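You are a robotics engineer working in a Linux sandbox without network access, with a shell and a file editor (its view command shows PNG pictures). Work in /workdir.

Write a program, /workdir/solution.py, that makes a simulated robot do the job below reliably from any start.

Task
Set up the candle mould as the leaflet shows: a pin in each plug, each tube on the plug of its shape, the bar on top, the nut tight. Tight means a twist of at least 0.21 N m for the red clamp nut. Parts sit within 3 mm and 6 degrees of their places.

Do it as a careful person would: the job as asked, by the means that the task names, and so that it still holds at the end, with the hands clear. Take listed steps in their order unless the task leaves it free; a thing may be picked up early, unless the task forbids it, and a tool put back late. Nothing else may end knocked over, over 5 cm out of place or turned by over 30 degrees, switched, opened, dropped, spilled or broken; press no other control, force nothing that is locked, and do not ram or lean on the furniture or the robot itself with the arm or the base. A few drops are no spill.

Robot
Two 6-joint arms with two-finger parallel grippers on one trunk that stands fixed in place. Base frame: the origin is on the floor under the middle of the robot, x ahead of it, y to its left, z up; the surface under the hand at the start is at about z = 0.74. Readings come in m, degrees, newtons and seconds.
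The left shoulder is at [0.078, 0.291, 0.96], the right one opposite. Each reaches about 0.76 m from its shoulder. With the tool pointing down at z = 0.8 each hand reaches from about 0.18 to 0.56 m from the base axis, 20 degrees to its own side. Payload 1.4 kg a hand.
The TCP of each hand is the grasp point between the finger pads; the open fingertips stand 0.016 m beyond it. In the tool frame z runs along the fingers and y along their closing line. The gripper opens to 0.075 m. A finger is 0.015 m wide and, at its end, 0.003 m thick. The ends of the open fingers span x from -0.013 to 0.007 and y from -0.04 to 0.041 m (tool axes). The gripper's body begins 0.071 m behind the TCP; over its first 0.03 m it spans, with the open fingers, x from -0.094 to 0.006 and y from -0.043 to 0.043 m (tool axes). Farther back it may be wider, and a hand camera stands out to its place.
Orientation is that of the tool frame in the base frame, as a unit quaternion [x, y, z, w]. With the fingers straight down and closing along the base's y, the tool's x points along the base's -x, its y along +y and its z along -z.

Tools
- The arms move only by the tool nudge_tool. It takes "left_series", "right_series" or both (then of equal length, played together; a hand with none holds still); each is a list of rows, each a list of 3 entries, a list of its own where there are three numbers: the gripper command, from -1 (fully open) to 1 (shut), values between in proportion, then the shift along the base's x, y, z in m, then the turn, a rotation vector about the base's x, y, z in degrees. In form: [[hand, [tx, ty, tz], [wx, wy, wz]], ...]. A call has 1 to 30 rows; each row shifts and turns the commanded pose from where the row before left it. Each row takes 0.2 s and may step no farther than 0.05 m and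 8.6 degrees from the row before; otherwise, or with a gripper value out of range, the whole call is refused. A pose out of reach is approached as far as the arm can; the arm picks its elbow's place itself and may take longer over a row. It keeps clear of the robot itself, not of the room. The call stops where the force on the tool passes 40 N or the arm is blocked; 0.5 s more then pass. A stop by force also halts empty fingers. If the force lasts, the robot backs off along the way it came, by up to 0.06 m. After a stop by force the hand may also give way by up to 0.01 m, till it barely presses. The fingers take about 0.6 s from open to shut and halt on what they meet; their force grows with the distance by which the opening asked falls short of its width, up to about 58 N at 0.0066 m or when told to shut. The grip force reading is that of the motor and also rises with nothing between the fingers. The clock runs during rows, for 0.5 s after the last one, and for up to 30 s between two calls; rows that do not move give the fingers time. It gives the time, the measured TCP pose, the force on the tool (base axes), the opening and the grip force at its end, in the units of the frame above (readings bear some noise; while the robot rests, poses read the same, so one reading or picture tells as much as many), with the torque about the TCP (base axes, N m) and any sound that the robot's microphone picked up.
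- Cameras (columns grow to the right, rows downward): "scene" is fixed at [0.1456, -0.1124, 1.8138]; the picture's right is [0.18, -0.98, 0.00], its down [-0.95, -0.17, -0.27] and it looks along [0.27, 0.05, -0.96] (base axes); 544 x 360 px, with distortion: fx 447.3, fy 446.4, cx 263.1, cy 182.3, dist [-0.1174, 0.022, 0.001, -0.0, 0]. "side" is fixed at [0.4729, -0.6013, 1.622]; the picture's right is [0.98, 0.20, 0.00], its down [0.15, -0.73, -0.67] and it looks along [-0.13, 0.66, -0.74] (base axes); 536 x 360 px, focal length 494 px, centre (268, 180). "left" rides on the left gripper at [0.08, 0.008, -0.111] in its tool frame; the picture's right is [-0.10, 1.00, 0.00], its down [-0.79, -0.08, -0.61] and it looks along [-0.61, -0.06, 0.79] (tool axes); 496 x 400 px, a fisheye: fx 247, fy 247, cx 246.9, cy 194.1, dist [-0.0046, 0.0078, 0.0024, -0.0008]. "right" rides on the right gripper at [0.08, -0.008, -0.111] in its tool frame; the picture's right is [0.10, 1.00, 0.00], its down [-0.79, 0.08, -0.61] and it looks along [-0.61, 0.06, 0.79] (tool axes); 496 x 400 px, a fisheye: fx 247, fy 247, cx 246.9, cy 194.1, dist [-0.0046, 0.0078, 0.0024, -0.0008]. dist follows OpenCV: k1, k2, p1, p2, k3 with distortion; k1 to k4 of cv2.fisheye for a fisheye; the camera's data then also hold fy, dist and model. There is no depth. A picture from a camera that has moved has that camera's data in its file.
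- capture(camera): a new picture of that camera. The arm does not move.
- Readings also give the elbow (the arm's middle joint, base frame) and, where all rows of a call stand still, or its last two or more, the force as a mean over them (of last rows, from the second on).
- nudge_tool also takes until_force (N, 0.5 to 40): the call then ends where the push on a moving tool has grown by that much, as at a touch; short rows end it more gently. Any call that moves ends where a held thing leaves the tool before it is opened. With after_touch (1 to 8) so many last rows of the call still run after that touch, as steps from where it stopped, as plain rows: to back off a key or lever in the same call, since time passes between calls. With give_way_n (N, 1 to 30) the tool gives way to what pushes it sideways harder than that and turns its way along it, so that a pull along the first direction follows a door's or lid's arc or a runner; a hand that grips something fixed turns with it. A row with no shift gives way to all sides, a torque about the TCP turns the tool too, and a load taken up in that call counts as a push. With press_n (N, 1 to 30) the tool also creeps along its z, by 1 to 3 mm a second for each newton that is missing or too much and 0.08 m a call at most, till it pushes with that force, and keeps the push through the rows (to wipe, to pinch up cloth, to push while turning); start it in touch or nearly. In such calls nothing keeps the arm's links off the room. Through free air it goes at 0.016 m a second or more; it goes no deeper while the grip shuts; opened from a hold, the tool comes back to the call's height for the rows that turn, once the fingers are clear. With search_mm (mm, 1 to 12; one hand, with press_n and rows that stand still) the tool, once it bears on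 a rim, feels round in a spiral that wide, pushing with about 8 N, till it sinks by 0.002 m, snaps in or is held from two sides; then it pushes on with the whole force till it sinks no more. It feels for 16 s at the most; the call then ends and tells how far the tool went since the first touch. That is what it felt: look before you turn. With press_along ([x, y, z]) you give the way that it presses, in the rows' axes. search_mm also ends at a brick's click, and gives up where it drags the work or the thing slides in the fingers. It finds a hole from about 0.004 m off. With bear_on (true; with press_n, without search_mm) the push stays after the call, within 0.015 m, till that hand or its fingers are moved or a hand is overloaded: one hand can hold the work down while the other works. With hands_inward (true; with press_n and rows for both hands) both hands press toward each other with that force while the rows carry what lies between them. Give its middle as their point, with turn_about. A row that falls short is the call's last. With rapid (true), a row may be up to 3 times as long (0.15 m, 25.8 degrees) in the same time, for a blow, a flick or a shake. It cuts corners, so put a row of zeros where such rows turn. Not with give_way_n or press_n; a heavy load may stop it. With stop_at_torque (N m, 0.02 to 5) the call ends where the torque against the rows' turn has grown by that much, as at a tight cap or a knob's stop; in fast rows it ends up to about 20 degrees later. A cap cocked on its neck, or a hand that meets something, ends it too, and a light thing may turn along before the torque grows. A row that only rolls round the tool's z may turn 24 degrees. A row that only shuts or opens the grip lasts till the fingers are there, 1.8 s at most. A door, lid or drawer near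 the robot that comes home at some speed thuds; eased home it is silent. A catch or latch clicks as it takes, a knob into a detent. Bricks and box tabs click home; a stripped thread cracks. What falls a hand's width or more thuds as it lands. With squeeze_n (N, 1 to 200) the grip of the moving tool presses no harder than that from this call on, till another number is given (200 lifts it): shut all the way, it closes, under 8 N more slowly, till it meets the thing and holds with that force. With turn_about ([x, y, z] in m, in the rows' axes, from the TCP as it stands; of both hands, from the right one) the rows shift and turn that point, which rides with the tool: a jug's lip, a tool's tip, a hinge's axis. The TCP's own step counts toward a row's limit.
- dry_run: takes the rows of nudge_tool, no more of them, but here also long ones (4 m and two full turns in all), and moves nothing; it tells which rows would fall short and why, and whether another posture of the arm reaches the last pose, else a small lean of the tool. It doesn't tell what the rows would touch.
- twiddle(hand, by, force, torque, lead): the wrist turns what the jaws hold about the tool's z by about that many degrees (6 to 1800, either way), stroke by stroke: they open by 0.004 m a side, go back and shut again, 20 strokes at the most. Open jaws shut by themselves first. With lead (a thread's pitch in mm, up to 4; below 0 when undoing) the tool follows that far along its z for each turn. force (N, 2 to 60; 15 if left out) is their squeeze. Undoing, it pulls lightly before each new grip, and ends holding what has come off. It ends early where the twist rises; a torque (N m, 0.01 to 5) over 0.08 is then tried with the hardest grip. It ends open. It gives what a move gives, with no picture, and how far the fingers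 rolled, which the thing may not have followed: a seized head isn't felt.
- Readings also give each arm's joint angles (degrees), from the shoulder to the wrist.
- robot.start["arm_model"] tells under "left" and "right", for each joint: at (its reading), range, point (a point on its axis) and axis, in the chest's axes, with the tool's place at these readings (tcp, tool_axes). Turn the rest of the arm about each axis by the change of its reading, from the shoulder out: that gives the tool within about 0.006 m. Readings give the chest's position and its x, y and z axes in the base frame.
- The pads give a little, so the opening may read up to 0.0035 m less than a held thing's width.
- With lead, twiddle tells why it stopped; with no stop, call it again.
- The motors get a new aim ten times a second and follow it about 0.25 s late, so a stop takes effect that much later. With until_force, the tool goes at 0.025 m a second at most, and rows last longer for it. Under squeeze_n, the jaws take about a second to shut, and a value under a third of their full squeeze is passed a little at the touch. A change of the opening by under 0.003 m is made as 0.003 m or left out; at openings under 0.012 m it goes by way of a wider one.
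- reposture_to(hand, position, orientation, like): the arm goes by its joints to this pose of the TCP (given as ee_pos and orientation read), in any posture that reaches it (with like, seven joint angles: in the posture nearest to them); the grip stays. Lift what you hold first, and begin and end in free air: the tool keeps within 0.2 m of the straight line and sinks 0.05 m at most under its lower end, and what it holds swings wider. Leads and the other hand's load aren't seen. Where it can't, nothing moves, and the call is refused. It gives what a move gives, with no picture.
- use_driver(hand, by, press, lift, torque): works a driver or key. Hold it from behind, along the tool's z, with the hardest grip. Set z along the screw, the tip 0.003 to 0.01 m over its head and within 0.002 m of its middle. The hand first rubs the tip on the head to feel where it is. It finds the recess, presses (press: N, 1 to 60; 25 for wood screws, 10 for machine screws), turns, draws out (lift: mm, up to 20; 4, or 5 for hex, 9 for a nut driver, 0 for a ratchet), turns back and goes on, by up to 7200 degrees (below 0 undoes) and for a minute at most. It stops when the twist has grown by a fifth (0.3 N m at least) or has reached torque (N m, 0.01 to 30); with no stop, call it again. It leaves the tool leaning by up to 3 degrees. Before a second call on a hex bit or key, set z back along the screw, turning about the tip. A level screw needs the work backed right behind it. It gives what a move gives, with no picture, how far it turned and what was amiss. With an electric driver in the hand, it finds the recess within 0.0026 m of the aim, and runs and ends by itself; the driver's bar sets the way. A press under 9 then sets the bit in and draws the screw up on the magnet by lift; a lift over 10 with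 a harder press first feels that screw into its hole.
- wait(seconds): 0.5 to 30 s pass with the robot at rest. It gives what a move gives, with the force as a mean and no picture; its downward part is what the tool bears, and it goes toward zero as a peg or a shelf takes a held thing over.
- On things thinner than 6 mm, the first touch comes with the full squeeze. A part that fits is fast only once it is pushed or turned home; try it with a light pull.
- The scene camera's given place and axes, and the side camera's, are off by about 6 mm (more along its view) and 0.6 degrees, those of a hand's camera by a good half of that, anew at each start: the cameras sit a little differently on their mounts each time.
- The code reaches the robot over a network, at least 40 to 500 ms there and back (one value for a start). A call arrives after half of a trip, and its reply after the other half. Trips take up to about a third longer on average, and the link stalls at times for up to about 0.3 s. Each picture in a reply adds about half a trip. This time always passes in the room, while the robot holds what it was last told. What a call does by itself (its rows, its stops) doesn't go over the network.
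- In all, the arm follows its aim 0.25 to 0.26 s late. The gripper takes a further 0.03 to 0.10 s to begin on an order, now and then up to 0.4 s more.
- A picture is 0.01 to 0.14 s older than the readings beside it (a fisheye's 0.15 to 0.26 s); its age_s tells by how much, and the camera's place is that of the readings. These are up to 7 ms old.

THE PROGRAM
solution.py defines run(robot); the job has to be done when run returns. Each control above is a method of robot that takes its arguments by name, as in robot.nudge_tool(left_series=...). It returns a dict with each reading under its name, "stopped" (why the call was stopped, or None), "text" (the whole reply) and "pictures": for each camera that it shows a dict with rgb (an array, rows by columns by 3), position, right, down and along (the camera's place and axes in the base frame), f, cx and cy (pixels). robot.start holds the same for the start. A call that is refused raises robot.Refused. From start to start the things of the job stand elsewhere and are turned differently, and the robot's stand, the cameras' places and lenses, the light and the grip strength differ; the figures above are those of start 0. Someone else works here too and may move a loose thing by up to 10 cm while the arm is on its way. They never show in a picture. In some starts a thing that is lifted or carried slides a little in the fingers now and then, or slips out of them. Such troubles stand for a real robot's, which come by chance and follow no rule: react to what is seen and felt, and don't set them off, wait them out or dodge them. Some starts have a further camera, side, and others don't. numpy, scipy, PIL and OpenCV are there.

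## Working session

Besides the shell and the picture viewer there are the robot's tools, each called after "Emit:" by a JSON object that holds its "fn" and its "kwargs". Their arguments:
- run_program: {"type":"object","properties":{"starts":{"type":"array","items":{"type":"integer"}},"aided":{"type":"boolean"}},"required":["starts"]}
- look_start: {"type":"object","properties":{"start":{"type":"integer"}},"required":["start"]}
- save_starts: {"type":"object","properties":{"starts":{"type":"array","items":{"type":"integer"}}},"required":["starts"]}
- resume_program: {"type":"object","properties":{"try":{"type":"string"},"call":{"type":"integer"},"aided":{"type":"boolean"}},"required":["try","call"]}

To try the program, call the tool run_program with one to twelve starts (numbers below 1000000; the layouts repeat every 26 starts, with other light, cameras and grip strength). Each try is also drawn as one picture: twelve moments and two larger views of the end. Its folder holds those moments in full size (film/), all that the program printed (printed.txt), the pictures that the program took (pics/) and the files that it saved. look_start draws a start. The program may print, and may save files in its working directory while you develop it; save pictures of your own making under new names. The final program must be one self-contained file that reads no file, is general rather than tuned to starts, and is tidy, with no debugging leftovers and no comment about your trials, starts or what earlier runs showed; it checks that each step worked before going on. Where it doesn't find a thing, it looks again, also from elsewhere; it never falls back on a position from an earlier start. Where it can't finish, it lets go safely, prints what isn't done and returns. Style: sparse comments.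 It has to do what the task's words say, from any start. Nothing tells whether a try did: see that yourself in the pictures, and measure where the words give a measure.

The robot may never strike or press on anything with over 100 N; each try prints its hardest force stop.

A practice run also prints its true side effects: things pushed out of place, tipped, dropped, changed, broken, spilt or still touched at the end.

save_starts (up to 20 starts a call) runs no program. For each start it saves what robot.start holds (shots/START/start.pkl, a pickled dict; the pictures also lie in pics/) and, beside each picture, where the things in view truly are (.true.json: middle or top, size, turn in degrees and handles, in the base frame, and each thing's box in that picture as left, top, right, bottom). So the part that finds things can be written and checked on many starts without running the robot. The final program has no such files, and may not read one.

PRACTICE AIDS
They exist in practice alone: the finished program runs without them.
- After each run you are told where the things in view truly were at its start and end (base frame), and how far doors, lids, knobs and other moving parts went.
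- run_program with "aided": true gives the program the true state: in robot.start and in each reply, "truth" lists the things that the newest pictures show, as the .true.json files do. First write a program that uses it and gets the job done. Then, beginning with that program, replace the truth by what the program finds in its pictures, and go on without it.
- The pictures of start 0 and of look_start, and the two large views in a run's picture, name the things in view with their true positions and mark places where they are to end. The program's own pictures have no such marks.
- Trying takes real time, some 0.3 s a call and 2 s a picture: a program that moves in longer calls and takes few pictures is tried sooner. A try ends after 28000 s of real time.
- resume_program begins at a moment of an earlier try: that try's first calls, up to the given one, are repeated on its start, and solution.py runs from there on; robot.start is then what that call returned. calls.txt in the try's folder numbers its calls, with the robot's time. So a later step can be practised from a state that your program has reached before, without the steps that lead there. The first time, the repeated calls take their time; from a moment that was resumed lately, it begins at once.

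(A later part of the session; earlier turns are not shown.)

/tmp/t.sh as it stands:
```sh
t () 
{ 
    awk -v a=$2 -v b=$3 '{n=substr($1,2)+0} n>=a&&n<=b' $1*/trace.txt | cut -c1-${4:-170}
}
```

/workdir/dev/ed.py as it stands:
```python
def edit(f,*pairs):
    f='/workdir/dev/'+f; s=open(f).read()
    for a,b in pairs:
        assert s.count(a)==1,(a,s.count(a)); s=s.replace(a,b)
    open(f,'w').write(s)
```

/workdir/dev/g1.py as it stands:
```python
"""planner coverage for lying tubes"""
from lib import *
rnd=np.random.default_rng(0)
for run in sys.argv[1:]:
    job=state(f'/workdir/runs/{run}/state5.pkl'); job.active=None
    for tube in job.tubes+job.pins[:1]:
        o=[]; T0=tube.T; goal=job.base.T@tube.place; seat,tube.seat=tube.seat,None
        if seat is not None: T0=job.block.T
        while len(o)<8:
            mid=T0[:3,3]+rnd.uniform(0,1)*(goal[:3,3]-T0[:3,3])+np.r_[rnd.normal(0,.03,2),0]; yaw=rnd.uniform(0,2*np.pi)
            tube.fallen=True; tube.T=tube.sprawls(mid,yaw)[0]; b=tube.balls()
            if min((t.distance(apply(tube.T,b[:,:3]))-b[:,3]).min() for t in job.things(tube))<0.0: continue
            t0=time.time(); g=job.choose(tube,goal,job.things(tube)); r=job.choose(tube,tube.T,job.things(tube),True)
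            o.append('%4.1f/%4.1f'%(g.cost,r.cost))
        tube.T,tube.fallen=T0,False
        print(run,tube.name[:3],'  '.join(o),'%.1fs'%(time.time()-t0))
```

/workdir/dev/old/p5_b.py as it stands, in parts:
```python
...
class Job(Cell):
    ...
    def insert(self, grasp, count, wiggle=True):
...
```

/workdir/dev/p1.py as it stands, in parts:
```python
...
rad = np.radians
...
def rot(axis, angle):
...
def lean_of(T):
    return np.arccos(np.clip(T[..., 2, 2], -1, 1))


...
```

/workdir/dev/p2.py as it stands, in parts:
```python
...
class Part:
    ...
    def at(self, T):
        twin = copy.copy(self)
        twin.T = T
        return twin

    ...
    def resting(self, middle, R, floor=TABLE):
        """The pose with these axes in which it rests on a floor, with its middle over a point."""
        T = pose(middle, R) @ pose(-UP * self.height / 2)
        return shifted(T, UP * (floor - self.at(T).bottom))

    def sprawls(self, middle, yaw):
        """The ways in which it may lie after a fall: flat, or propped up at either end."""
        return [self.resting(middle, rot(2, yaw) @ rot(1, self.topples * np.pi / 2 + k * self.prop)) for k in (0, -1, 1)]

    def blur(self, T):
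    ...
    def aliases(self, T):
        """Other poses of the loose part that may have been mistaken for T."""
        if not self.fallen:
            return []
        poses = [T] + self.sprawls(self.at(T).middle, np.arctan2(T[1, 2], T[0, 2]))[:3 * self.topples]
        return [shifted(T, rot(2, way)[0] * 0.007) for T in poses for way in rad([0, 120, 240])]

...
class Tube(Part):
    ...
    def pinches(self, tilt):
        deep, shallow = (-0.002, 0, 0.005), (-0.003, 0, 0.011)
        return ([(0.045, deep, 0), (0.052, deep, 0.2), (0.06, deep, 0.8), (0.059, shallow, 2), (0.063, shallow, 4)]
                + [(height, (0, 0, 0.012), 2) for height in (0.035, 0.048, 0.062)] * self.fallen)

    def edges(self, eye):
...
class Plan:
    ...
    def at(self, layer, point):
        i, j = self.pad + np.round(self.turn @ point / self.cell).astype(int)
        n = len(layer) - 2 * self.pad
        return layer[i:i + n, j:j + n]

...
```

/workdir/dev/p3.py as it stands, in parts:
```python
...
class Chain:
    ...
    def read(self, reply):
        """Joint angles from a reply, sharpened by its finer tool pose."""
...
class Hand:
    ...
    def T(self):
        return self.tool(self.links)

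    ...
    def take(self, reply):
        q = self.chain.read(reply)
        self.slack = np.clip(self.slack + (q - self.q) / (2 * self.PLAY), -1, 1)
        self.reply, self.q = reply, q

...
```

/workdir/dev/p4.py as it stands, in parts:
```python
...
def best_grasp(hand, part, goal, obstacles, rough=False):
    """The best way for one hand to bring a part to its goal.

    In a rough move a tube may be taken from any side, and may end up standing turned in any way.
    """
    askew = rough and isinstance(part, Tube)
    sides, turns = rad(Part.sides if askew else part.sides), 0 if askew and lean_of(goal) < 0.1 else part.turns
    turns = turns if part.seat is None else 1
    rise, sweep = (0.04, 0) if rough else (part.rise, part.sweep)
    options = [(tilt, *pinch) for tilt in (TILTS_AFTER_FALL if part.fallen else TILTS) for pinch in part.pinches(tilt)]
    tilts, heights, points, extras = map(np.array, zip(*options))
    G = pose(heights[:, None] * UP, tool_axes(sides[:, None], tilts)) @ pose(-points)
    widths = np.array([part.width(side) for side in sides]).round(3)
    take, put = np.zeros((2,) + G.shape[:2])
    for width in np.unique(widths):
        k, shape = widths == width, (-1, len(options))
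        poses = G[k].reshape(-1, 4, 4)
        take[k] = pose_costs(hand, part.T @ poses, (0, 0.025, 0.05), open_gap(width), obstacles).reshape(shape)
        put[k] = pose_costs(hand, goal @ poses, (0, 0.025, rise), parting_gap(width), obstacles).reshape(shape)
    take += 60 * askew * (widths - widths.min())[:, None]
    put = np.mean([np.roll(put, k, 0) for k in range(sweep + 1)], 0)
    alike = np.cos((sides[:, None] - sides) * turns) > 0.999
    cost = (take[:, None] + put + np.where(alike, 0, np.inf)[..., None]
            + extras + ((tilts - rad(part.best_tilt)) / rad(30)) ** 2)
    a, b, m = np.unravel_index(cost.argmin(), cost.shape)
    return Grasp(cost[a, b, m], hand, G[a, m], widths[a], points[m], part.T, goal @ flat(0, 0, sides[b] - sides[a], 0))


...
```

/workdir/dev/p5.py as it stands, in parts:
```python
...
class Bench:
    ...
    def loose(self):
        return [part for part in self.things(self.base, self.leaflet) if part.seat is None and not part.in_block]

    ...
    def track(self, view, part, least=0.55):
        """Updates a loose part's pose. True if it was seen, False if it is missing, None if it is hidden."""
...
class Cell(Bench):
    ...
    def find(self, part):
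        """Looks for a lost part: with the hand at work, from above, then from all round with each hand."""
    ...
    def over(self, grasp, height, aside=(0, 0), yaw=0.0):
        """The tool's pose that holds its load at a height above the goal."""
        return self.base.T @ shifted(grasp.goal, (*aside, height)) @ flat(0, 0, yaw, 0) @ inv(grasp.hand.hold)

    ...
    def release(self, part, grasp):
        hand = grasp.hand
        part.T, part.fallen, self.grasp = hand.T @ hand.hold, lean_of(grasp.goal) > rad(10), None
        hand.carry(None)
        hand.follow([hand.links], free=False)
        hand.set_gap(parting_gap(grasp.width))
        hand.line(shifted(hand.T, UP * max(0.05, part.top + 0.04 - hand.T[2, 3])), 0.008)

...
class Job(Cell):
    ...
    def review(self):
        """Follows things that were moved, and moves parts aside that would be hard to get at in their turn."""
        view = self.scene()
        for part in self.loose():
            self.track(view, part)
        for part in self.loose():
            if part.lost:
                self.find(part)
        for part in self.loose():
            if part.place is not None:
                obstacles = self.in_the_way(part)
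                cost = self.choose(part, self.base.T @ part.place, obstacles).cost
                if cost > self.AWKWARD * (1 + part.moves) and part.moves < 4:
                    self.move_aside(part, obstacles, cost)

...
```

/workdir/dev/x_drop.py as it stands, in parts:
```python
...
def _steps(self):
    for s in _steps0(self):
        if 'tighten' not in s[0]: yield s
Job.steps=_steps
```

```bash
cd /workdir/dev; python3 - <<'EOF'
import sys; sys.path.insert(0,'/workdir/dev')
from ed import edit
edit('p5.py',("lean_of(grasp.goal) > rad(10), None","bool(lean_of(grasp.goal) > rad(10)), None"))
EOF
cd ../runs; . /tmp/t.sh; t 026_start0 192 237 190 | grep -v "   line"
```

```text
[192 463s]   gap 45.0 -> 45.0 force 0.0
[192 463s] ! dropped oval tube 8 12 [([0.589, 0.085, 0.758], -32.0, 90)]
[192 463s] ! trouble drill
[193 465s]   gap 0.0 -> 0.0 force 43.7
[195 468s]     fit pin block q 0.88 sup 77 [ 0.   0.  -0.4  0.1  0.1  0. ]
[195 468s]     fit bar q 0.87 sup 106 [ 0. -0.  0.  0. -0. -0.]
[195 468s]     fit nut q 0.81 sup 41 [-0.9 -1.9 -0.1  0.  -0.   0.1]
[195 468s]     fit oval tube q 0.51 sup 21 [-37.8 -13.8  15.4 -53.4  44.5 -86.6]
[195 468s]     fit oval tube q 0.82 sup 10 [-0.6 -0.1 -0.9  0.6  5.3 -1.8]
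[195 468s]     fit oval tube q 0.71 sup 13 [-2.6  5.   1.6 -3.   1.1 -2. ]
[195 468s]     fit oval tube q 0.41 sup 25 [-15.2   3.8  -0.3  -0.3  -4.1 -12.3]
[195 468s]     fit oval tube q 0.46 sup 28 [-16.1  -6.1  -1.6  16.   16.2 -14.7]
[195 468s]     fit oval tube q 0.25 sup 10 [ 2.8  1.8 -0.5 14.3 -6.6  1.1]
[195 468s]     fit oval tube q 0.43 sup 30 [ -0.9 -12.   -0.4  12.5   2.7  -6.5]
[195 468s]     fit oval tube q 0.48 sup 10 [ 17.4 -12.3   1.6  -9.2 -11.2   0.5]
[195 468s]     fit oval tube q 0.39 sup 20 [  7.5  -9.1  -0.5   7.3 -13.8   1.1]
[195 468s]     fit oval tube q 0.42 sup 23 [ 2.1 -0.8 -0.9 26.1  2.8 -7.4]
[195 468s]     fit oval tube q 0.40 sup 27 [ 2.4 -4.   2.1 15.5  5.3  2.5]
[195 468s]     fit oval tube q 0.39 sup 26 [ 5.3 -0.8  2.2 18.7 -3.4 -7.1]
[195 468s]     fit oval tube q 0.37 sup 31 [  5.5   2.8  -0.8  12.5 -13.5   2.1]
[195 468s]     fit oval tube q 0.46 sup 39 [  1.3  -3.5  -1.6  11.4 -13.6  -0. ]
[195 468s]     fit oval tube q 0.35 sup 32 [ -2.6   8.8  -4.1  18.6 -15.1  -5.6]
[195 468s]     fit oval tube q 0.32 sup 25 [ 9.1  3.6 -4.9 25.6 -5.1  5.2]
[195 468s]     fit oval tube q 0.34 sup 31 [ 2.2 -2.6 -3.  16.9 -5.7  2.3]
[195 468s]     fit oval tube q 0.43 sup 32 [ 1.6  3.   0.7  5.  -8.  18.6]
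[195 468s]     fit oval tube q 0.39 sup 29 [  4.3   1.8   1.    0.1 -18.7   9.6]
[195 468s]     fit oval tube q 0.39 sup 29 [  0.6   0.6  -1.4   5.6 -14.9  -0.5]
[196 478s]   travel left [-0.7 -0.5 -0.4 -0.3  0.2 -0.1]
[198 490s]   gap 66.0 -> 66.3 force 0.1
[200 499s]   travel left [ 0.7  0.9 -1.7 -0.   0.  -0.1]
[201 499s]     fit nut q 0.91 sup 32 [ 0.3 -0.  -0.1 -0.   0.  -0.1]
[201 499s]     fit round tube q 0.50 sup 38 [ 0.7 -0.9 -0.3 -0.1 -0.2  1.9]
[201 499s]     fit round tube q 0.49 sup 37 [-0.5 -0.4 -0.3 -0.  -0.2  1.6]
[201 499s]     fit round tube q 0.14 sup 9 [-2.5 -1.8  0.6  0.   0.   0.3]
[201 499s]     fit round tube q 0.19 sup 14 [-3.5 -3.8  0.4 -0.1 -0.1  0.5]
[201 499s]     fit oval tube q 0.74 sup 22 [-2.1  7.5  2.1  0.7 -4.5 -1.4]
[203 503s]     fit nut q 0.88 sup 40 [-0.6 -0.5  0.3 -0.1 -0.  -0.4]
[203 503s]     fit round tube q 0.45 sup 31 [-0.5 -0.5 -0.1  0.  -0.  -0.7]
[203 503s]     fit round tube q 0.47 sup 32 [ 1.5  0.1 -0.1  0.1 -0.  -0.3]
[203 503s]     fit round tube q 0.14 sup 5 [ 0.2  1.3  0.2 -0.  -0.  -0. ]
[203 503s]     fit round tube q 0.17 sup 8 [ 2.5 -1.5 -1.7  0.2  0.   0. ]
[203 503s]     fit oval tube q 0.89 sup 11 [-1.1 -0.6  0.2 -0.5 -1.3 -0.2]
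[204 506s] grasp oval tube cost 15.3 left tilt 55 pinch [ 0.  0. 62.] rough
[210 518s] ! moved oval mould tube [0.591, 0.084, 0.758] -> [0.601, 0.082, 0.762] 180.0 8.0 tilt 87
[210 518s]   gap 0.0 -> 37.8 force 56.6
[213 523s]     fit oval tube q 0.27 sup 17 [ 2.   1.7  0.  -0.6 -0.2  0.7]
[213 523s]     fit oval tube q 0.48 sup 33 [ 17.3  -8.3 -27.5  12.5   1.2   7.1]
[213 523s]  check [-326.3 -248.4   49.9   85.4   47.2  115.2] gap 37.8 hold [ 1.1  0.1 22.3  0.7 14.4  0.3] err [ -9.1  -7.2 -14.8] (97.0, 87)
[214 525s] ! slip [('oval moul', [0.562, 0.082, 0.764], 88)] hand [578.1 122.3 826.5]
[214 525s] STOP stopped in row 1 (left hand): the held thing left the tool; the commanded pose is now the measured one
[214 525s] ! trouble the left arm was stopped on its way
[215 526s]   gap 0.0 -> 0.0 force 44.7
[217 531s]     fit pin block q 0.88 sup 77 [ 0.   0.  -0.4  0.1  0.1 -0. ]
[217 531s]     fit bar q 0.86 sup 104 [-0.   0.   0.1  0.  -0.  -0. ]
[217 531s]     fit nut q 0.81 sup 40 [ 0.3  0.6  0.   0.  -0.   0.1]
[217 531s]     fit oval tube q 0.43 sup 24 [-23.6  25.7  16.7 -28.1  45.5 -69. ]
[217 531s]     fit oval tube q 0.35 sup 29 [-6.   0.   1.3  3.  26.4  4.8]
[217 531s]     fit oval tube q 0.35 sup 28 [-1.4  8.   1.2 10.7 18.8 10. ]
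[217 531s]     fit oval tube q 0.82 sup 38 [-0.8 -0.8 -1.8  3.5  8.5 -2.9]
[217 531s]     fit oval tube q 0.83 sup 33 [-2.5 -4.4  3.8 -8.   9.5  7.9]
[217 531s]     fit oval tube q 0.42 sup 33 [ 4.3 -5.5 -2.   5.3 -1.4 -4.7]
[217 531s]     fit oval tube q 0.31 sup 21 [  5.2 -16.7   3.3  -3.5   5.3   8.4]
[217 531s]     fit oval tube q 0.35 sup 9 [ 3.1 -4.3 -1.3  0.1 -3.   1.5]
[217 531s]     fit oval tube q 0.38 sup 25 [ 3.2  0.2  9.   8.5 26.7 -9.4]
[217 531s]     fit oval tube q 0.28 sup 16 [ 0.1  3.4 -4.   4.4  5.5 -1. ]
[217 531s]     fit oval tube q 0.33 sup 24 [ -8.9   1.8  -2.4   0.    9.3 -16.9]
[217 531s]     fit oval tube q 0.37 sup 23 [  5.1  22.    7.4 -17.5  -1.2  23.5]
[217 531s]     fit oval tube q 0.55 sup 26 [-2.6 -5.7  1.5 -2.8  3.6 -4.7]
[217 531s]     fit oval tube q 0.67 sup 16 [-8.3 -6.7 -5.8  7.5  7.6 -8.4]
[217 531s]     fit oval tube q 0.51 sup 16 [-11.5   2.5  -0.6  -0.7  -1.8  -3.3]
[217 531s]     fit oval tube q 0.37 sup 30 [-21.6  10.8   4.5  -9.5   1.1 -17.2]
[217 531s]     fit oval tube q 0.37 sup 30 [-21.2  11.5   3.3  -8.5   9.4 -18.3]
[217 531s]     fit oval tube q 0.34 sup 25 [-17.6  12.1   8.4 -16.8  16.4 -14.1]
[217 531s]     fit oval tube q 0.32 sup 15 [-13.6   1.9  -1.4  -2.   10.2   2.3]
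[217 531s]     fit oval tube q 0.35 sup 17 [-10.5   1.   -0.7  -2.1   4.1   4.2]
[217 531s]     fit oval tube q 0.55 sup 26 [-2.6 -5.7  1.5 -2.8  3.6 -4.7]
[217 531s]     fit oval tube q 0.67 sup 16 [-8.3 -6.7 -5.8  7.5  7.6 -8.4]
[217 531s]     fit oval tube q 0.51 sup 16 [-11.5   2.5  -0.6  -0.7  -1.8  -3.3]
[217 531s]     fit oval tube q 0.37 sup 30 [-21.6  10.8   4.5  -9.5   1.1 -17.2]
[217 531s]     fit oval tube q 0.37 sup 30 [-21.2  11.5   3.3  -8.5   9.4 -18.3]
[217 531s]     fit oval tube q 0.34 sup 25 [-17.6  12.1   8.4 -16.8  16.4 -14.1]
[217 531s]     fit oval tube q 0.32 sup 15 [-13.6   1.9  -1.4  -2.   10.2   2.3]
[217 531s]     fit oval tube q 0.35 sup 17 [-10.5   1.   -0.7  -2.1   4.1   4.2]
[219 544s]   travel left [-0.1 -0.5  0.3 -0.   0.1 -0.2]
[221 557s]   gap 68.0 -> 67.5 force 0.0
[223 567s]   travel right [-0.5 -0.7 -2.1  0.2 -0.  -0.1]
[224 567s]     fit round tube q 0.69 sup 14 [ 0.3 -2.2  0.4  0.   0.   1.3]
[224 567s]     fit oval tube q 0.56 sup 49 [-0.3 -0.5 -1.2 -4.2 -8.4 -1.3]
[224 567s]     fit oval tube q 0.38 sup 33 [ 3.   8.3 13.3 -9.4 -9.2 -4.8]
[224 567s]     fit oval tube q 0.28 sup 24 [  3.1   3.8  12.7 -12.8   1.3   5.6]
[224 567s]     fit oval tube q 0.27 sup 23 [  3.9  -2.8 -14.9  20.6  -8.8   1.6]
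[224 567s]     fit oval tube q 0.15 sup 6 [-11.2  -7.3   2.    3.4  -6.1  -2.3]
[224 567s]     fit oval tube q 0.22 sup 10 [ -8.6   1.6 -12.1   2.4  22.4   2. ]
[224 567s]     fit oval tube q 0.18 sup 7 [ 4.7 -1.2  3.1 -3.7 -5.1 -1.3]
[224 567s]     fit oval tube q 0.20 sup 16 [ -1.2   2.   11.  -13.9   2.9  -2. ]
[224 567s]     fit oval tube q 0.18 sup 16 [  3.6  -0.8   5.  -13.1  -5.6  10.3]
[224 567s]     fit oval tube q 0.15 sup 14 [ -0.9   7.5   9.3 -10.7  -9.7   4.2]
[224 567s]     fit oval tube q 0.23 sup 21 [ -8.3  -0.9  -4.3   3.6 -13.4  -1.9]
[224 567s]     fit oval tube q 0.24 sup 21 [-16.8   9.1  -3.2  -1.9  14.8  -4.3]
[224 567s]     fit oval tube q 0.14 sup 12 [20.1  1.8  3.4 -6.6  6.2 14.7]
[224 567s]     fit oval tube q 0.18 sup 15 [  3.3   6.5  12.5 -13.6  -0.7   6.1]
[224 567s]     fit oval tube q 0.20 sup 16 [  3.8   5.   15.5 -15.3  -0.3   7.1]
[224 567s]     fit oval tube q 0.11 sup 9 [11.9  0.9  2.9 -4.3 10.5  7.2]
[224 567s]     fit oval tube q 0.12 sup 10 [12.9  1.7  6.9 -9.2 13.1 12.6]
[224 567s]     fit oval tube q 0.14 sup 12 [ 15.2  -1.5   8.5 -14.1   3.5   7.8]
[224 567s]     fit oval tube q 0.23 sup 21 [ -8.3  -0.9  -4.3   3.6 -13.4  -1.9]
[224 567s]     fit oval tube q 0.24 sup 21 [-16.8   9.1  -3.2  -1.9  14.8  -4.3]
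[224 567s]     fit oval tube q 0.14 sup 12 [20.1  1.8  3.4 -6.6  6.2 14.7]
[224 567s]     fit oval tube q 0.18 sup 15 [  3.3   6.5  12.5 -13.6  -0.7   6.1]
[224 567s]     fit oval tube q 0.20 sup 16 [  3.8   5.   15.5 -15.3  -0.3   7.1]
[224 567s]     fit oval tube q 0.11 sup 9 [11.9  0.9  2.9 -4.3 10.5  7.2]
[224 567s]     fit oval tube q 0.12 sup 10 [12.9  1.7  6.9 -9.2 13.1 12.6]
[224 567s]     fit oval tube q 0.14 sup 12 [ 15.2  -1.5   8.5 -14.1   3.5   7.8]
[226 572s]     fit nut q 0.76 sup 24 [-0.9 -0.1  0.4  0.  -0.  -0.5]
[226 572s]     fit round tube q 0.60 sup 12 [-0.7 -0.5  0.6  0.  -0.   0.5]
[226 572s]     fit oval tube q 0.61 sup 53 [-1.4 -1.1  0.4 -0.6 -1.9  0.5]
[229 579s] grasp oval tube cost 9.6 right tilt 45 pinch [ 0.  0. 62.] rough
[234 588s]     fit oval tube q 0.70 sup 60 [ 0.4  0.2 -0.5  1.   1.9 -0.5]
[235 591s] ! moved oval mould tube [0.574, 0.081, 0.758] -> [0.582, 0.083, 0.761] -9.0 174.0 tilt 89
[235 591s]   gap 0.0 -> 43.8 force 56.0
[237 597s] ! slip [('oval moul', [0.573, 0.098, 0.759], 90)] hand [560.8  54.5 804.1]
[237 597s] STOP stopped in row 6 (right hand): the held thing left the tool; the commanded pose is now the measured one
[237 597s] ! trouble the oval tube slipped out of the fingers
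```

```bash
cd /workdir/dev; cat show.py; cd ../runs; . /tmp/t.sh; t 026_start5 198 212 190 | grep -v "   line" | cut -c1-130
```

```text
"""show.py RUN calls... [-z zoom] [-p part to centre on] [-n cols] [-w window px] [-r raw]"""
from lib import *
import argparse
def loadlog(run):
    d=sorted(glob.glob(f'/workdir/runs/{run}*'),key=len)[0]; log,fits=pickle.load(open(d+'/log.pkl','rb'))
    for n,k,r in log:
        for p in r.get('pictures',{}).values():
            if p['rgb'].ndim<3: p['rgb']=cv2.imdecode(p['rgb'],1)
    return log,fits
if __name__=='__main__':
    ap=argparse.ArgumentParser(); ap.add_argument('run'); ap.add_argument('calls',type=int,nargs='*'); ap.add_argument('-z',type=float,default=1.3); ap.add_argument('-p'); ap.add_argument('-n',type=int,default=3); ap.add_argument('-w',type=int,default=110); ap.add_argument('-r',action='store_true'); ap.add_argument('-o',type=int,default=0); ap.add_argument('-g',type=float,default=.75)
    a=ap.parse_args(); log,fits=loadlog(a.run); ims=[]
    for c in a.calls:
        i=c-a.o
        while log[i][0]!='capture': i-=1
        v=View(list(log[i][2]['pictures'].values())[0]); F={}
        for n,name,uv,txt in fits:
            if n==i+a.o and (name not in F or float(txt[-4:])>=float(F[name][1][-4:])): F[name]=(uv,txt)
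        crop=None
        if a.p:
            u=[uv for name,(uv,_) in F.items() if a.p==name or (a.p in name and a.p not in F)]; crop=(*(np.mean(u[0],0) if u and len(u[0]) else (247,170)),a.w,a.w)
        im=draw(v,[] if a.r else [(uv,col) for (uv,_),col in zip(F.values(),[(0,255,0),(0,255,255),(255,255,0),(255,0,255)]*3)],a.z,crop,f'{i+a.o} '+' '.join(t for _,t in F.values()),a.g)
        ims.append(im)
    H,W=max(i.shape[0] for i in ims),max(i.shape[1] for i in ims)
    sheet([cv2.copyMakeBorder(i,0,H-i.shape[0],0,W-i.shape[1],0) for i in ims],a.n)
[198 433s]   gap 61.0 -> 60.7 force 0.1
[198 433s] ! dropped oval tube 15 24 [([0.564, 0.132, 0.764], 1.0, 90)]
[198 433s] ! trouble drill
[199 434s]   gap 0.0 -> 0.0 force 40.9
[201 437s]     fit pin block q 0.85 sup 74 [-0.   0.  -0.2 -0.1  0.   0. ]
[201 437s]     fit bar q 0.93 sup 113 [ 1.4 -3.5 -0.   0.1  0.   0.2]
[201 437s]     fit nut q 0.67 sup 34 [-0.1  0.1 -0.   0.   0.  -0.2]
[201 437s]     fit round tube q 0.59 sup 43 [ 1.2 -1.7 -0.1  0.  -0.   0.6]
[201 437s]     fit oval tube q 0.52 sup 26 [-47.   11.4  17.2 -65.2  67.5 -67.1]
[201 437s]     fit oval tube q 0.36 sup 23 [ 10.9  -0.1   0.6  -0.7 -12.7   0.6]
[201 437s]     fit oval tube q 0.60 sup 21 [ 5.2  2.   4.2 -4.7 -1.3 -2.5]
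[201 437s]     fit oval tube q 0.63 sup 17 [ 6.  -1.8 -0.1  0.6  0.9  3.5]
[201 437s]     fit oval tube q 0.50 sup 20 [ 0.4 -7.6 -6.8 13.  -3.1  1.5]
[201 437s]     fit oval tube q 0.40 sup 34 [ 10.    5.7  -0.6  11.4 -19.8  17.6]
[201 437s]     fit oval tube q 0.37 sup 32 [  5.4   1.1  -1.7  11.1 -20.1  15.8]
[201 437s]     fit oval tube q 0.22 sup 20 [ 16.6  -1.8  -4.5  13.  -21.    2.8]
[201 437s]     fit oval tube q 0.22 sup 20 [ 0.9 12.1 -2.7 12.1 -8.7 -6. ]
[201 437s]     fit oval tube q 0.22 sup 20 [ 4.4 10.8 -0.4  9.  -4.8  4.3]
[201 437s]     fit oval tube q 0.33 sup 25 [-1.6  1.3 -0.5  9.6 -5.3 12.1]
[201 437s]     fit oval tube q 0.31 sup 23 [ 5.1 -5.7 -0.  -1.8 -7.6  4.2]
[201 437s]     fit oval tube q 0.40 sup 32 [  9.9  -5.3  -3.4   0.3 -24.8   2.6]
[201 437s]     fit hexagonal tube q 0.76 sup 56 [ 1.2 -1.6 -0.   0.1 -0.1 -0.1]
[203 449s]   travel left [-0.1 -0.7  0.5  0.4 -0.  -0.3]
[205 469s]   gap 66.0 -> 66.1 force 0.1
[206 476s]   travel left [ 1.1 -0.9 -0.1  0.  -0.2 -0.1]
[207 476s]     fit oval tube q 0.47 sup 18 [ -8.   -2.1   3.6 -28.2 -11.8 -16.8]
[207 476s]     fit oval tube q 0.18 sup 15 [3.  5.  0.5 0.9 0.3 2.2]
[207 476s]     fit oval tube q 0.43 sup 16 [-5.5 -0.1 -5.3 13.7 -1.1  0.5]
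[207 476s]     fit oval tube q 0.42 sup 16 [ -8.2  -7.    4.7 -18.    2.1   1. ]
[207 476s]     fit oval tube q 0.29 sup 17 [-16.6  -4.9 -11.2  14.8   6.7 -16. ]
[207 476s]     fit oval tube q 0.17 sup 6 [ 1.2  1.7 -2.7  4.   2.3  2.2]
[207 476s]     fit oval tube q 0.20 sup 12 [-10.3 -15.3  -9.4   7.9  13.7 -14.3]
[207 476s]     fit oval tube q 0.17 sup 9 [ 5.5 -3.9  0.3 -8.6  3.7  7.2]
[207 476s]     fit oval tube q 0.27 sup 15 [-5.8 15.6 -0.6  1.7 -0.2 12.5]
[207 476s]     fit oval tube q 0.24 sup 21 [-3.  14.8 -5.6  9.6 12.4  7.4]
[207 476s]     fit oval tube q 0.24 sup 10 [ -4.5   3.5  -0.1 -10.2  -1.2  -3.7]
[207 476s] ! trouble there is no grasp for the oval tube
[209 484s]     fit pin block q 0.85 sup 75 [-0.   0.  -0.3 -0.1  0.   0. ]
[209 484s]     fit bar q 0.92 sup 112 [-0. -0.  0.  0.  0. -0.]
[209 484s]     fit nut q 0.70 sup 35 [-0.  -0.1 -0.   0.   0.  -0.3]
[209 484s]     fit round tube q 0.58 sup 52 [-0.  -0.6 -0.2 -0.  -0.   0.4]
[209 484s]     fit oval tube q 0.57 sup 31 [ 5.3  1.1  1.9 -1.9 -7.8  4.4]
[209 484s]     fit oval tube q 0.31 sup 19 [-0.7  9.5  1.4  2.5  4.4 -9.6]
[209 484s]     fit oval tube q 0.34 sup 25 [12.5 -4.1  2.2 -8.3  0.  -4.2]
[209 484s]     fit oval tube q 0.55 sup 29 [-3.4 -2.  -0.1 -0.7 -5.6  1.1]
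[209 484s]     fit oval tube q 0.53 sup 26 [-4.3 -5.2 -3.8  1.6  7.2 12.6]
[209 484s]     fit oval tube q 0.33 sup 29 [ 5.5  1.2  2.1 -4.5  4.2  2.2]
[209 484s]     fit oval tube q 0.49 sup 15 [-0.1  6.   5.5 -6.3 -5.7  1.9]
[209 484s]     fit oval tube q 0.41 sup 22 [-2.2  3.6  0.  -1.5  3.6 -6.4]
[209 484s]     fit oval tube q 0.35 sup 23 [  4.6   9.8  12.2 -15.1 -13.5   4. ]
[209 484s]     fit oval tube q 0.30 sup 21 [  4.3 -13.3  -0.1  -4.1  -3.3  10.9]
[209 484s]     fit oval tube q 0.27 sup 11 [ -9.    2.3  -2.7   7.4   5.8 -13.6]
[209 484s]     fit oval tube q 0.33 sup 29 [  0.5   4.9   8.2  -9.9  16.4 -10.8]
[209 484s]     fit oval tube q 0.37 sup 32 [ 10.9   4.8  -0.5  11.1 -19.8  13.4]
[209 484s]     fit oval tube q 0.42 sup 36 [  7.2   1.3  -1.5  11.7 -21.8  12.2]
[209 484s]     fit oval tube q 0.24 sup 21 [ 16.9  -1.1  -4.4  13.9 -21.2   5.6]
[209 484s]     fit oval tube q 0.22 sup 20 [ 0.4 12.2 -2.9 12.  -9.3 -6.4]
[209 484s]     fit oval tube q 0.23 sup 21 [ 4.2 11.  -4.6 25.4  3.5 11.7]
[209 484s]     fit oval tube q 0.36 sup 28 [ 0.8  4.7 -0.1 12.2 -5.4 10.9]
[209 484s]     fit oval tube q 0.40 sup 30 [  3.5  -6.4  -0.4  -4.2 -12.7   9.4]
[209 484s]     fit oval tube q 0.40 sup 30 [ 14.   -4.9  -4.   -2.8 -30.3  13. ]
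[209 484s]     fit hexagonal tube q 0.69 sup 56 [-0.2 -0.4 -0.1  0.1 -0.1  0.6]
[210 494s]   travel left [-0.5 -0.9 -0.6 -0.1  0.1 -0.1]
[211 494s] ! trouble there is no grasp for the oval tube
[212 494s]     fit pin block q 0.85 sup 75 [ 0.  -0.  -0.2 -0.1  0.  -0. ]
[212 494s]     fit bar q 0.92 sup 112 [-0.  -0.   0.1  0.  -0.   0. ]
[212 494s]     fit nut q 0.68 sup 34 [ 0.1 -0.1 -0.   0.   0.  -0. ]
[212 494s]     fit round tube q 0.59 sup 54 [ 0.1  0.  -0.1  0.  -0.   0.6]
[212 494s]     fit oval tube q 0.62 sup 33 [ 0.  -0.   0.1  0.6 -6.4 -0.5]
[212 494s]     fit hexagonal tube q 0.74 sup 60 [ 0.  -0.  -0.   0.1 -0.1  0.1]
```

```bash
cd /workdir/dev; python3 show.py 026_start0 195 201 203 209 213 224 226 234 -p oval -z 2 -w 160 -n 4; cp /tmp/a.png /tmp/b.png; python3 show.py 026_start5 201 207 209 212 -p oval -z 2 -w 160 -n 4; python3 -c "
import cv2,numpy as np
cv2.imwrite('/tmp/a.png',np.vstack([cv2.imread('/tmp/b.png'),cv2.imread('/tmp/a.png')]))"
```

```text
(no output)
```

View /tmp/a.png

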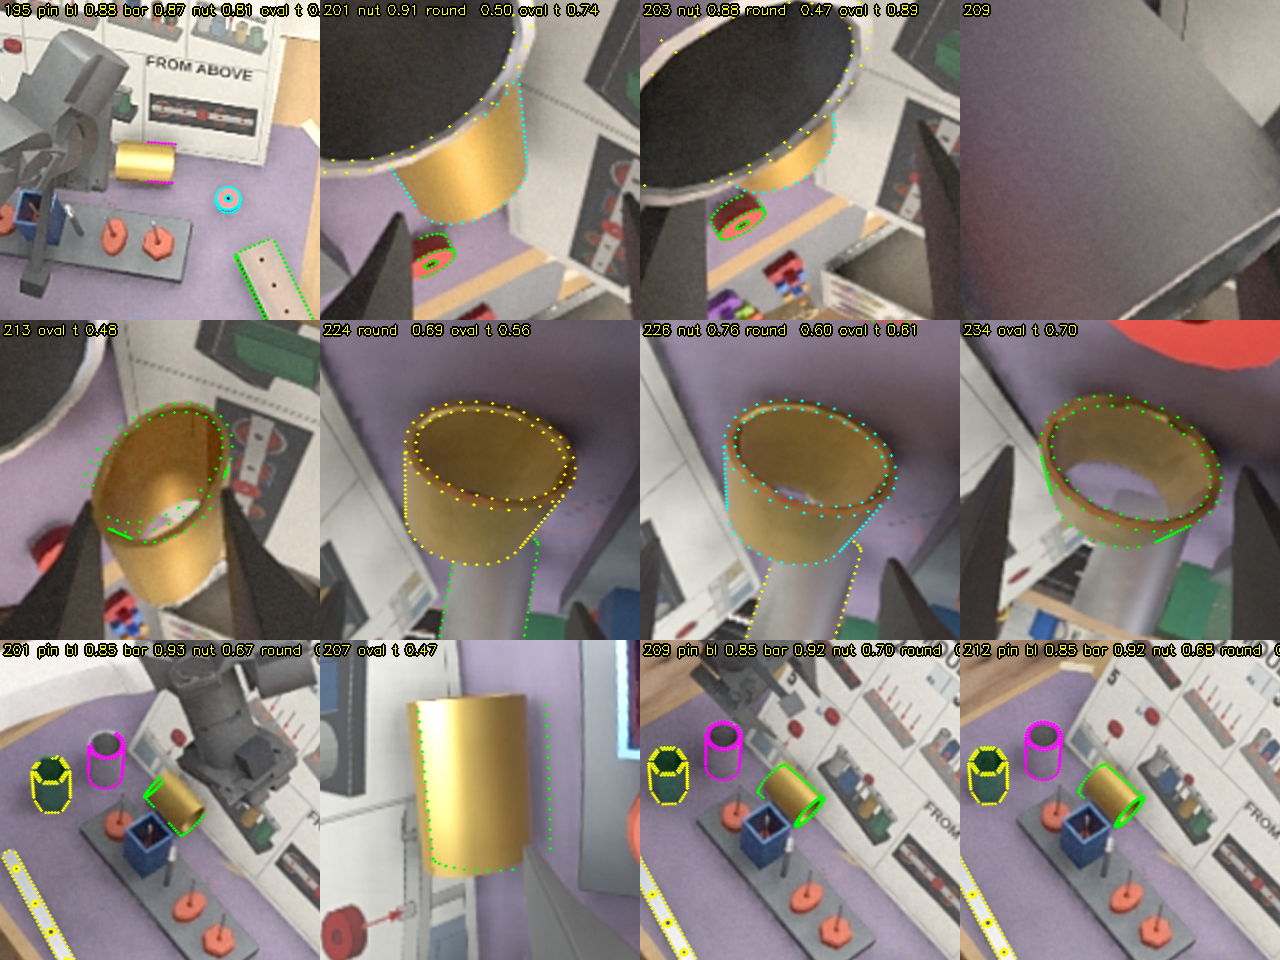

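```bash
cd /workdir/dev; cat > /tmp/e4.py <<'EOF'
import sys; sys.path.insert(0,'/workdir/dev')
from ed import edit
edit('p2.py',
("""        return ([(0.045, deep, 0), (0.052, deep, 0.2), (0.06, deep, 0.8), (0.059, shallow, 2), (0.063, shallow, 4)]
                + [(height, (0, 0, 0.012), 2) for height in (0.035, 0.048, 0.062)] * self.fallen)
""","""        if lean_of(self.T) > rad(40):
            return [(height, (-0.002, 0, depth), 40 * (height - 0.035) + 500 * (depth - 0.004))
                    for height in (0.035, 0.044, 0.052) for depth in (0.004, 0.008)]
        return [(0.045, deep, 0), (0.052, deep, 0.2), (0.06, deep, 0.8), (0.059, shallow, 2), (0.063, shallow, 4)]
"""),
("""        \"\"\"The ways in which it may lie after a fall: flat, or propped up at either end.\"\"\"
        return [self.resting(middle, rot(2, yaw) @ rot(1, self.topples * np.pi / 2 + k * self.prop)) for k in (0, -1, 1)]
""","""        \"\"\"The ways in which it may lie after a fall: flat, propped up at either end, or rolled over.\"\"\"
        ways = [rot(1, self.topples * np.pi / 2 + k * self.prop) for k in (0, -1, 1)]
        if self.topples and self.turns:
            ways += [ways[0] @ rot(2, k * np.pi / 2 / self.turns) for k in (1, 2, 3)]
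        return [self.resting(middle, rot(2, yaw) @ R) for R in ways]
"""),
("""        poses = [T] + self.sprawls(self.at(T).middle, np.arctan2(T[1, 2], T[0, 2]))[:3 * self.topples]
""","""        poses = [T] + self.sprawls(self.at(T).middle, np.arctan2(T[1, 2], T[0, 2])) * self.topples
"""))
edit('p4.py',
("""    cost = (take[:, None] + put + np.where(alike, 0, np.inf)[..., None]
            + extras + ((tilts - rad(part.best_tilt)) / rad(30)) ** 2)
""","""    slant = (tilts - rad(part.best_tilt)) / rad(30) * (lean_of(part.T) < rad(40))
    cost = take[:, None] + put + np.where(alike, 0, np.inf)[..., None] + extras + slant ** 2
"""))
edit('p5.py',
("""        for part in self.loose():
            self.track(view, part)
""","""        for part in self.loose():
            if not part.lost:
                self.track(view, part)
"""),
("""        for part in self.loose():
            if part.lost:
                self.find(part)
        for part in self.loose():
            if part.place""","""        for part in self.loose():
            if part.lost:
                self.find(part)
        for part in self.loose():
            if part.place"""))
EOF
python3 /tmp/e4.py; python3 - <<'EOF'
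s=open('x_drop.py').read()
s=s.replace("if 'tighten' not in s[0]: yield s","if 'find' in s[0] or 'tube' in s[0] or 'park' in s[0]: yield s\n        if 'find' in s[0]: self.order=self.order[4:]")
open('x_drop.py','w').write(s)
EOF
./build.sh dev "" x_drop.py; python3 g1.py 024_start0
```

```text
2054 ../solution.py
024_start0 rou  3.3/ 2.2   6.4/ 6.8   3.9/ 2.9   5.1/ 4.2   3.6/ 2.9   inf/ inf   3.2/ 2.3   6.1/ 5.5 2.1s
024_start0 squ  3.4/ 2.5   4.2/ 8.4   3.4/ 1.1   2.7/ 1.5   3.5/ 1.1   4.7/ 3.5   4.9/ 2.0   2.5/ 1.1 0.7s
024_start0 ova  9.8/ inf   inf/ 6.2   inf/ 5.9   inf/ 5.7   inf/14.1   inf/ 4.7   inf/13.1   inf/ inf 0.6s
024_start0 hex  6.2/ 2.0   4.6/ 2.7   4.5/ 2.7   4.5/ 2.6   inf/ 1.9   4.6/ 2.7   inf/ 4.0   4.9/ 2.1 0.8s
024_start0 pin  5.1/ 4.6   5.3/ 4.7   4.5/ 4.4   inf/ inf   6.6/ 6.2   7.1/ 6.7   4.9/ 4.5   inf/ inf 2.6s
```

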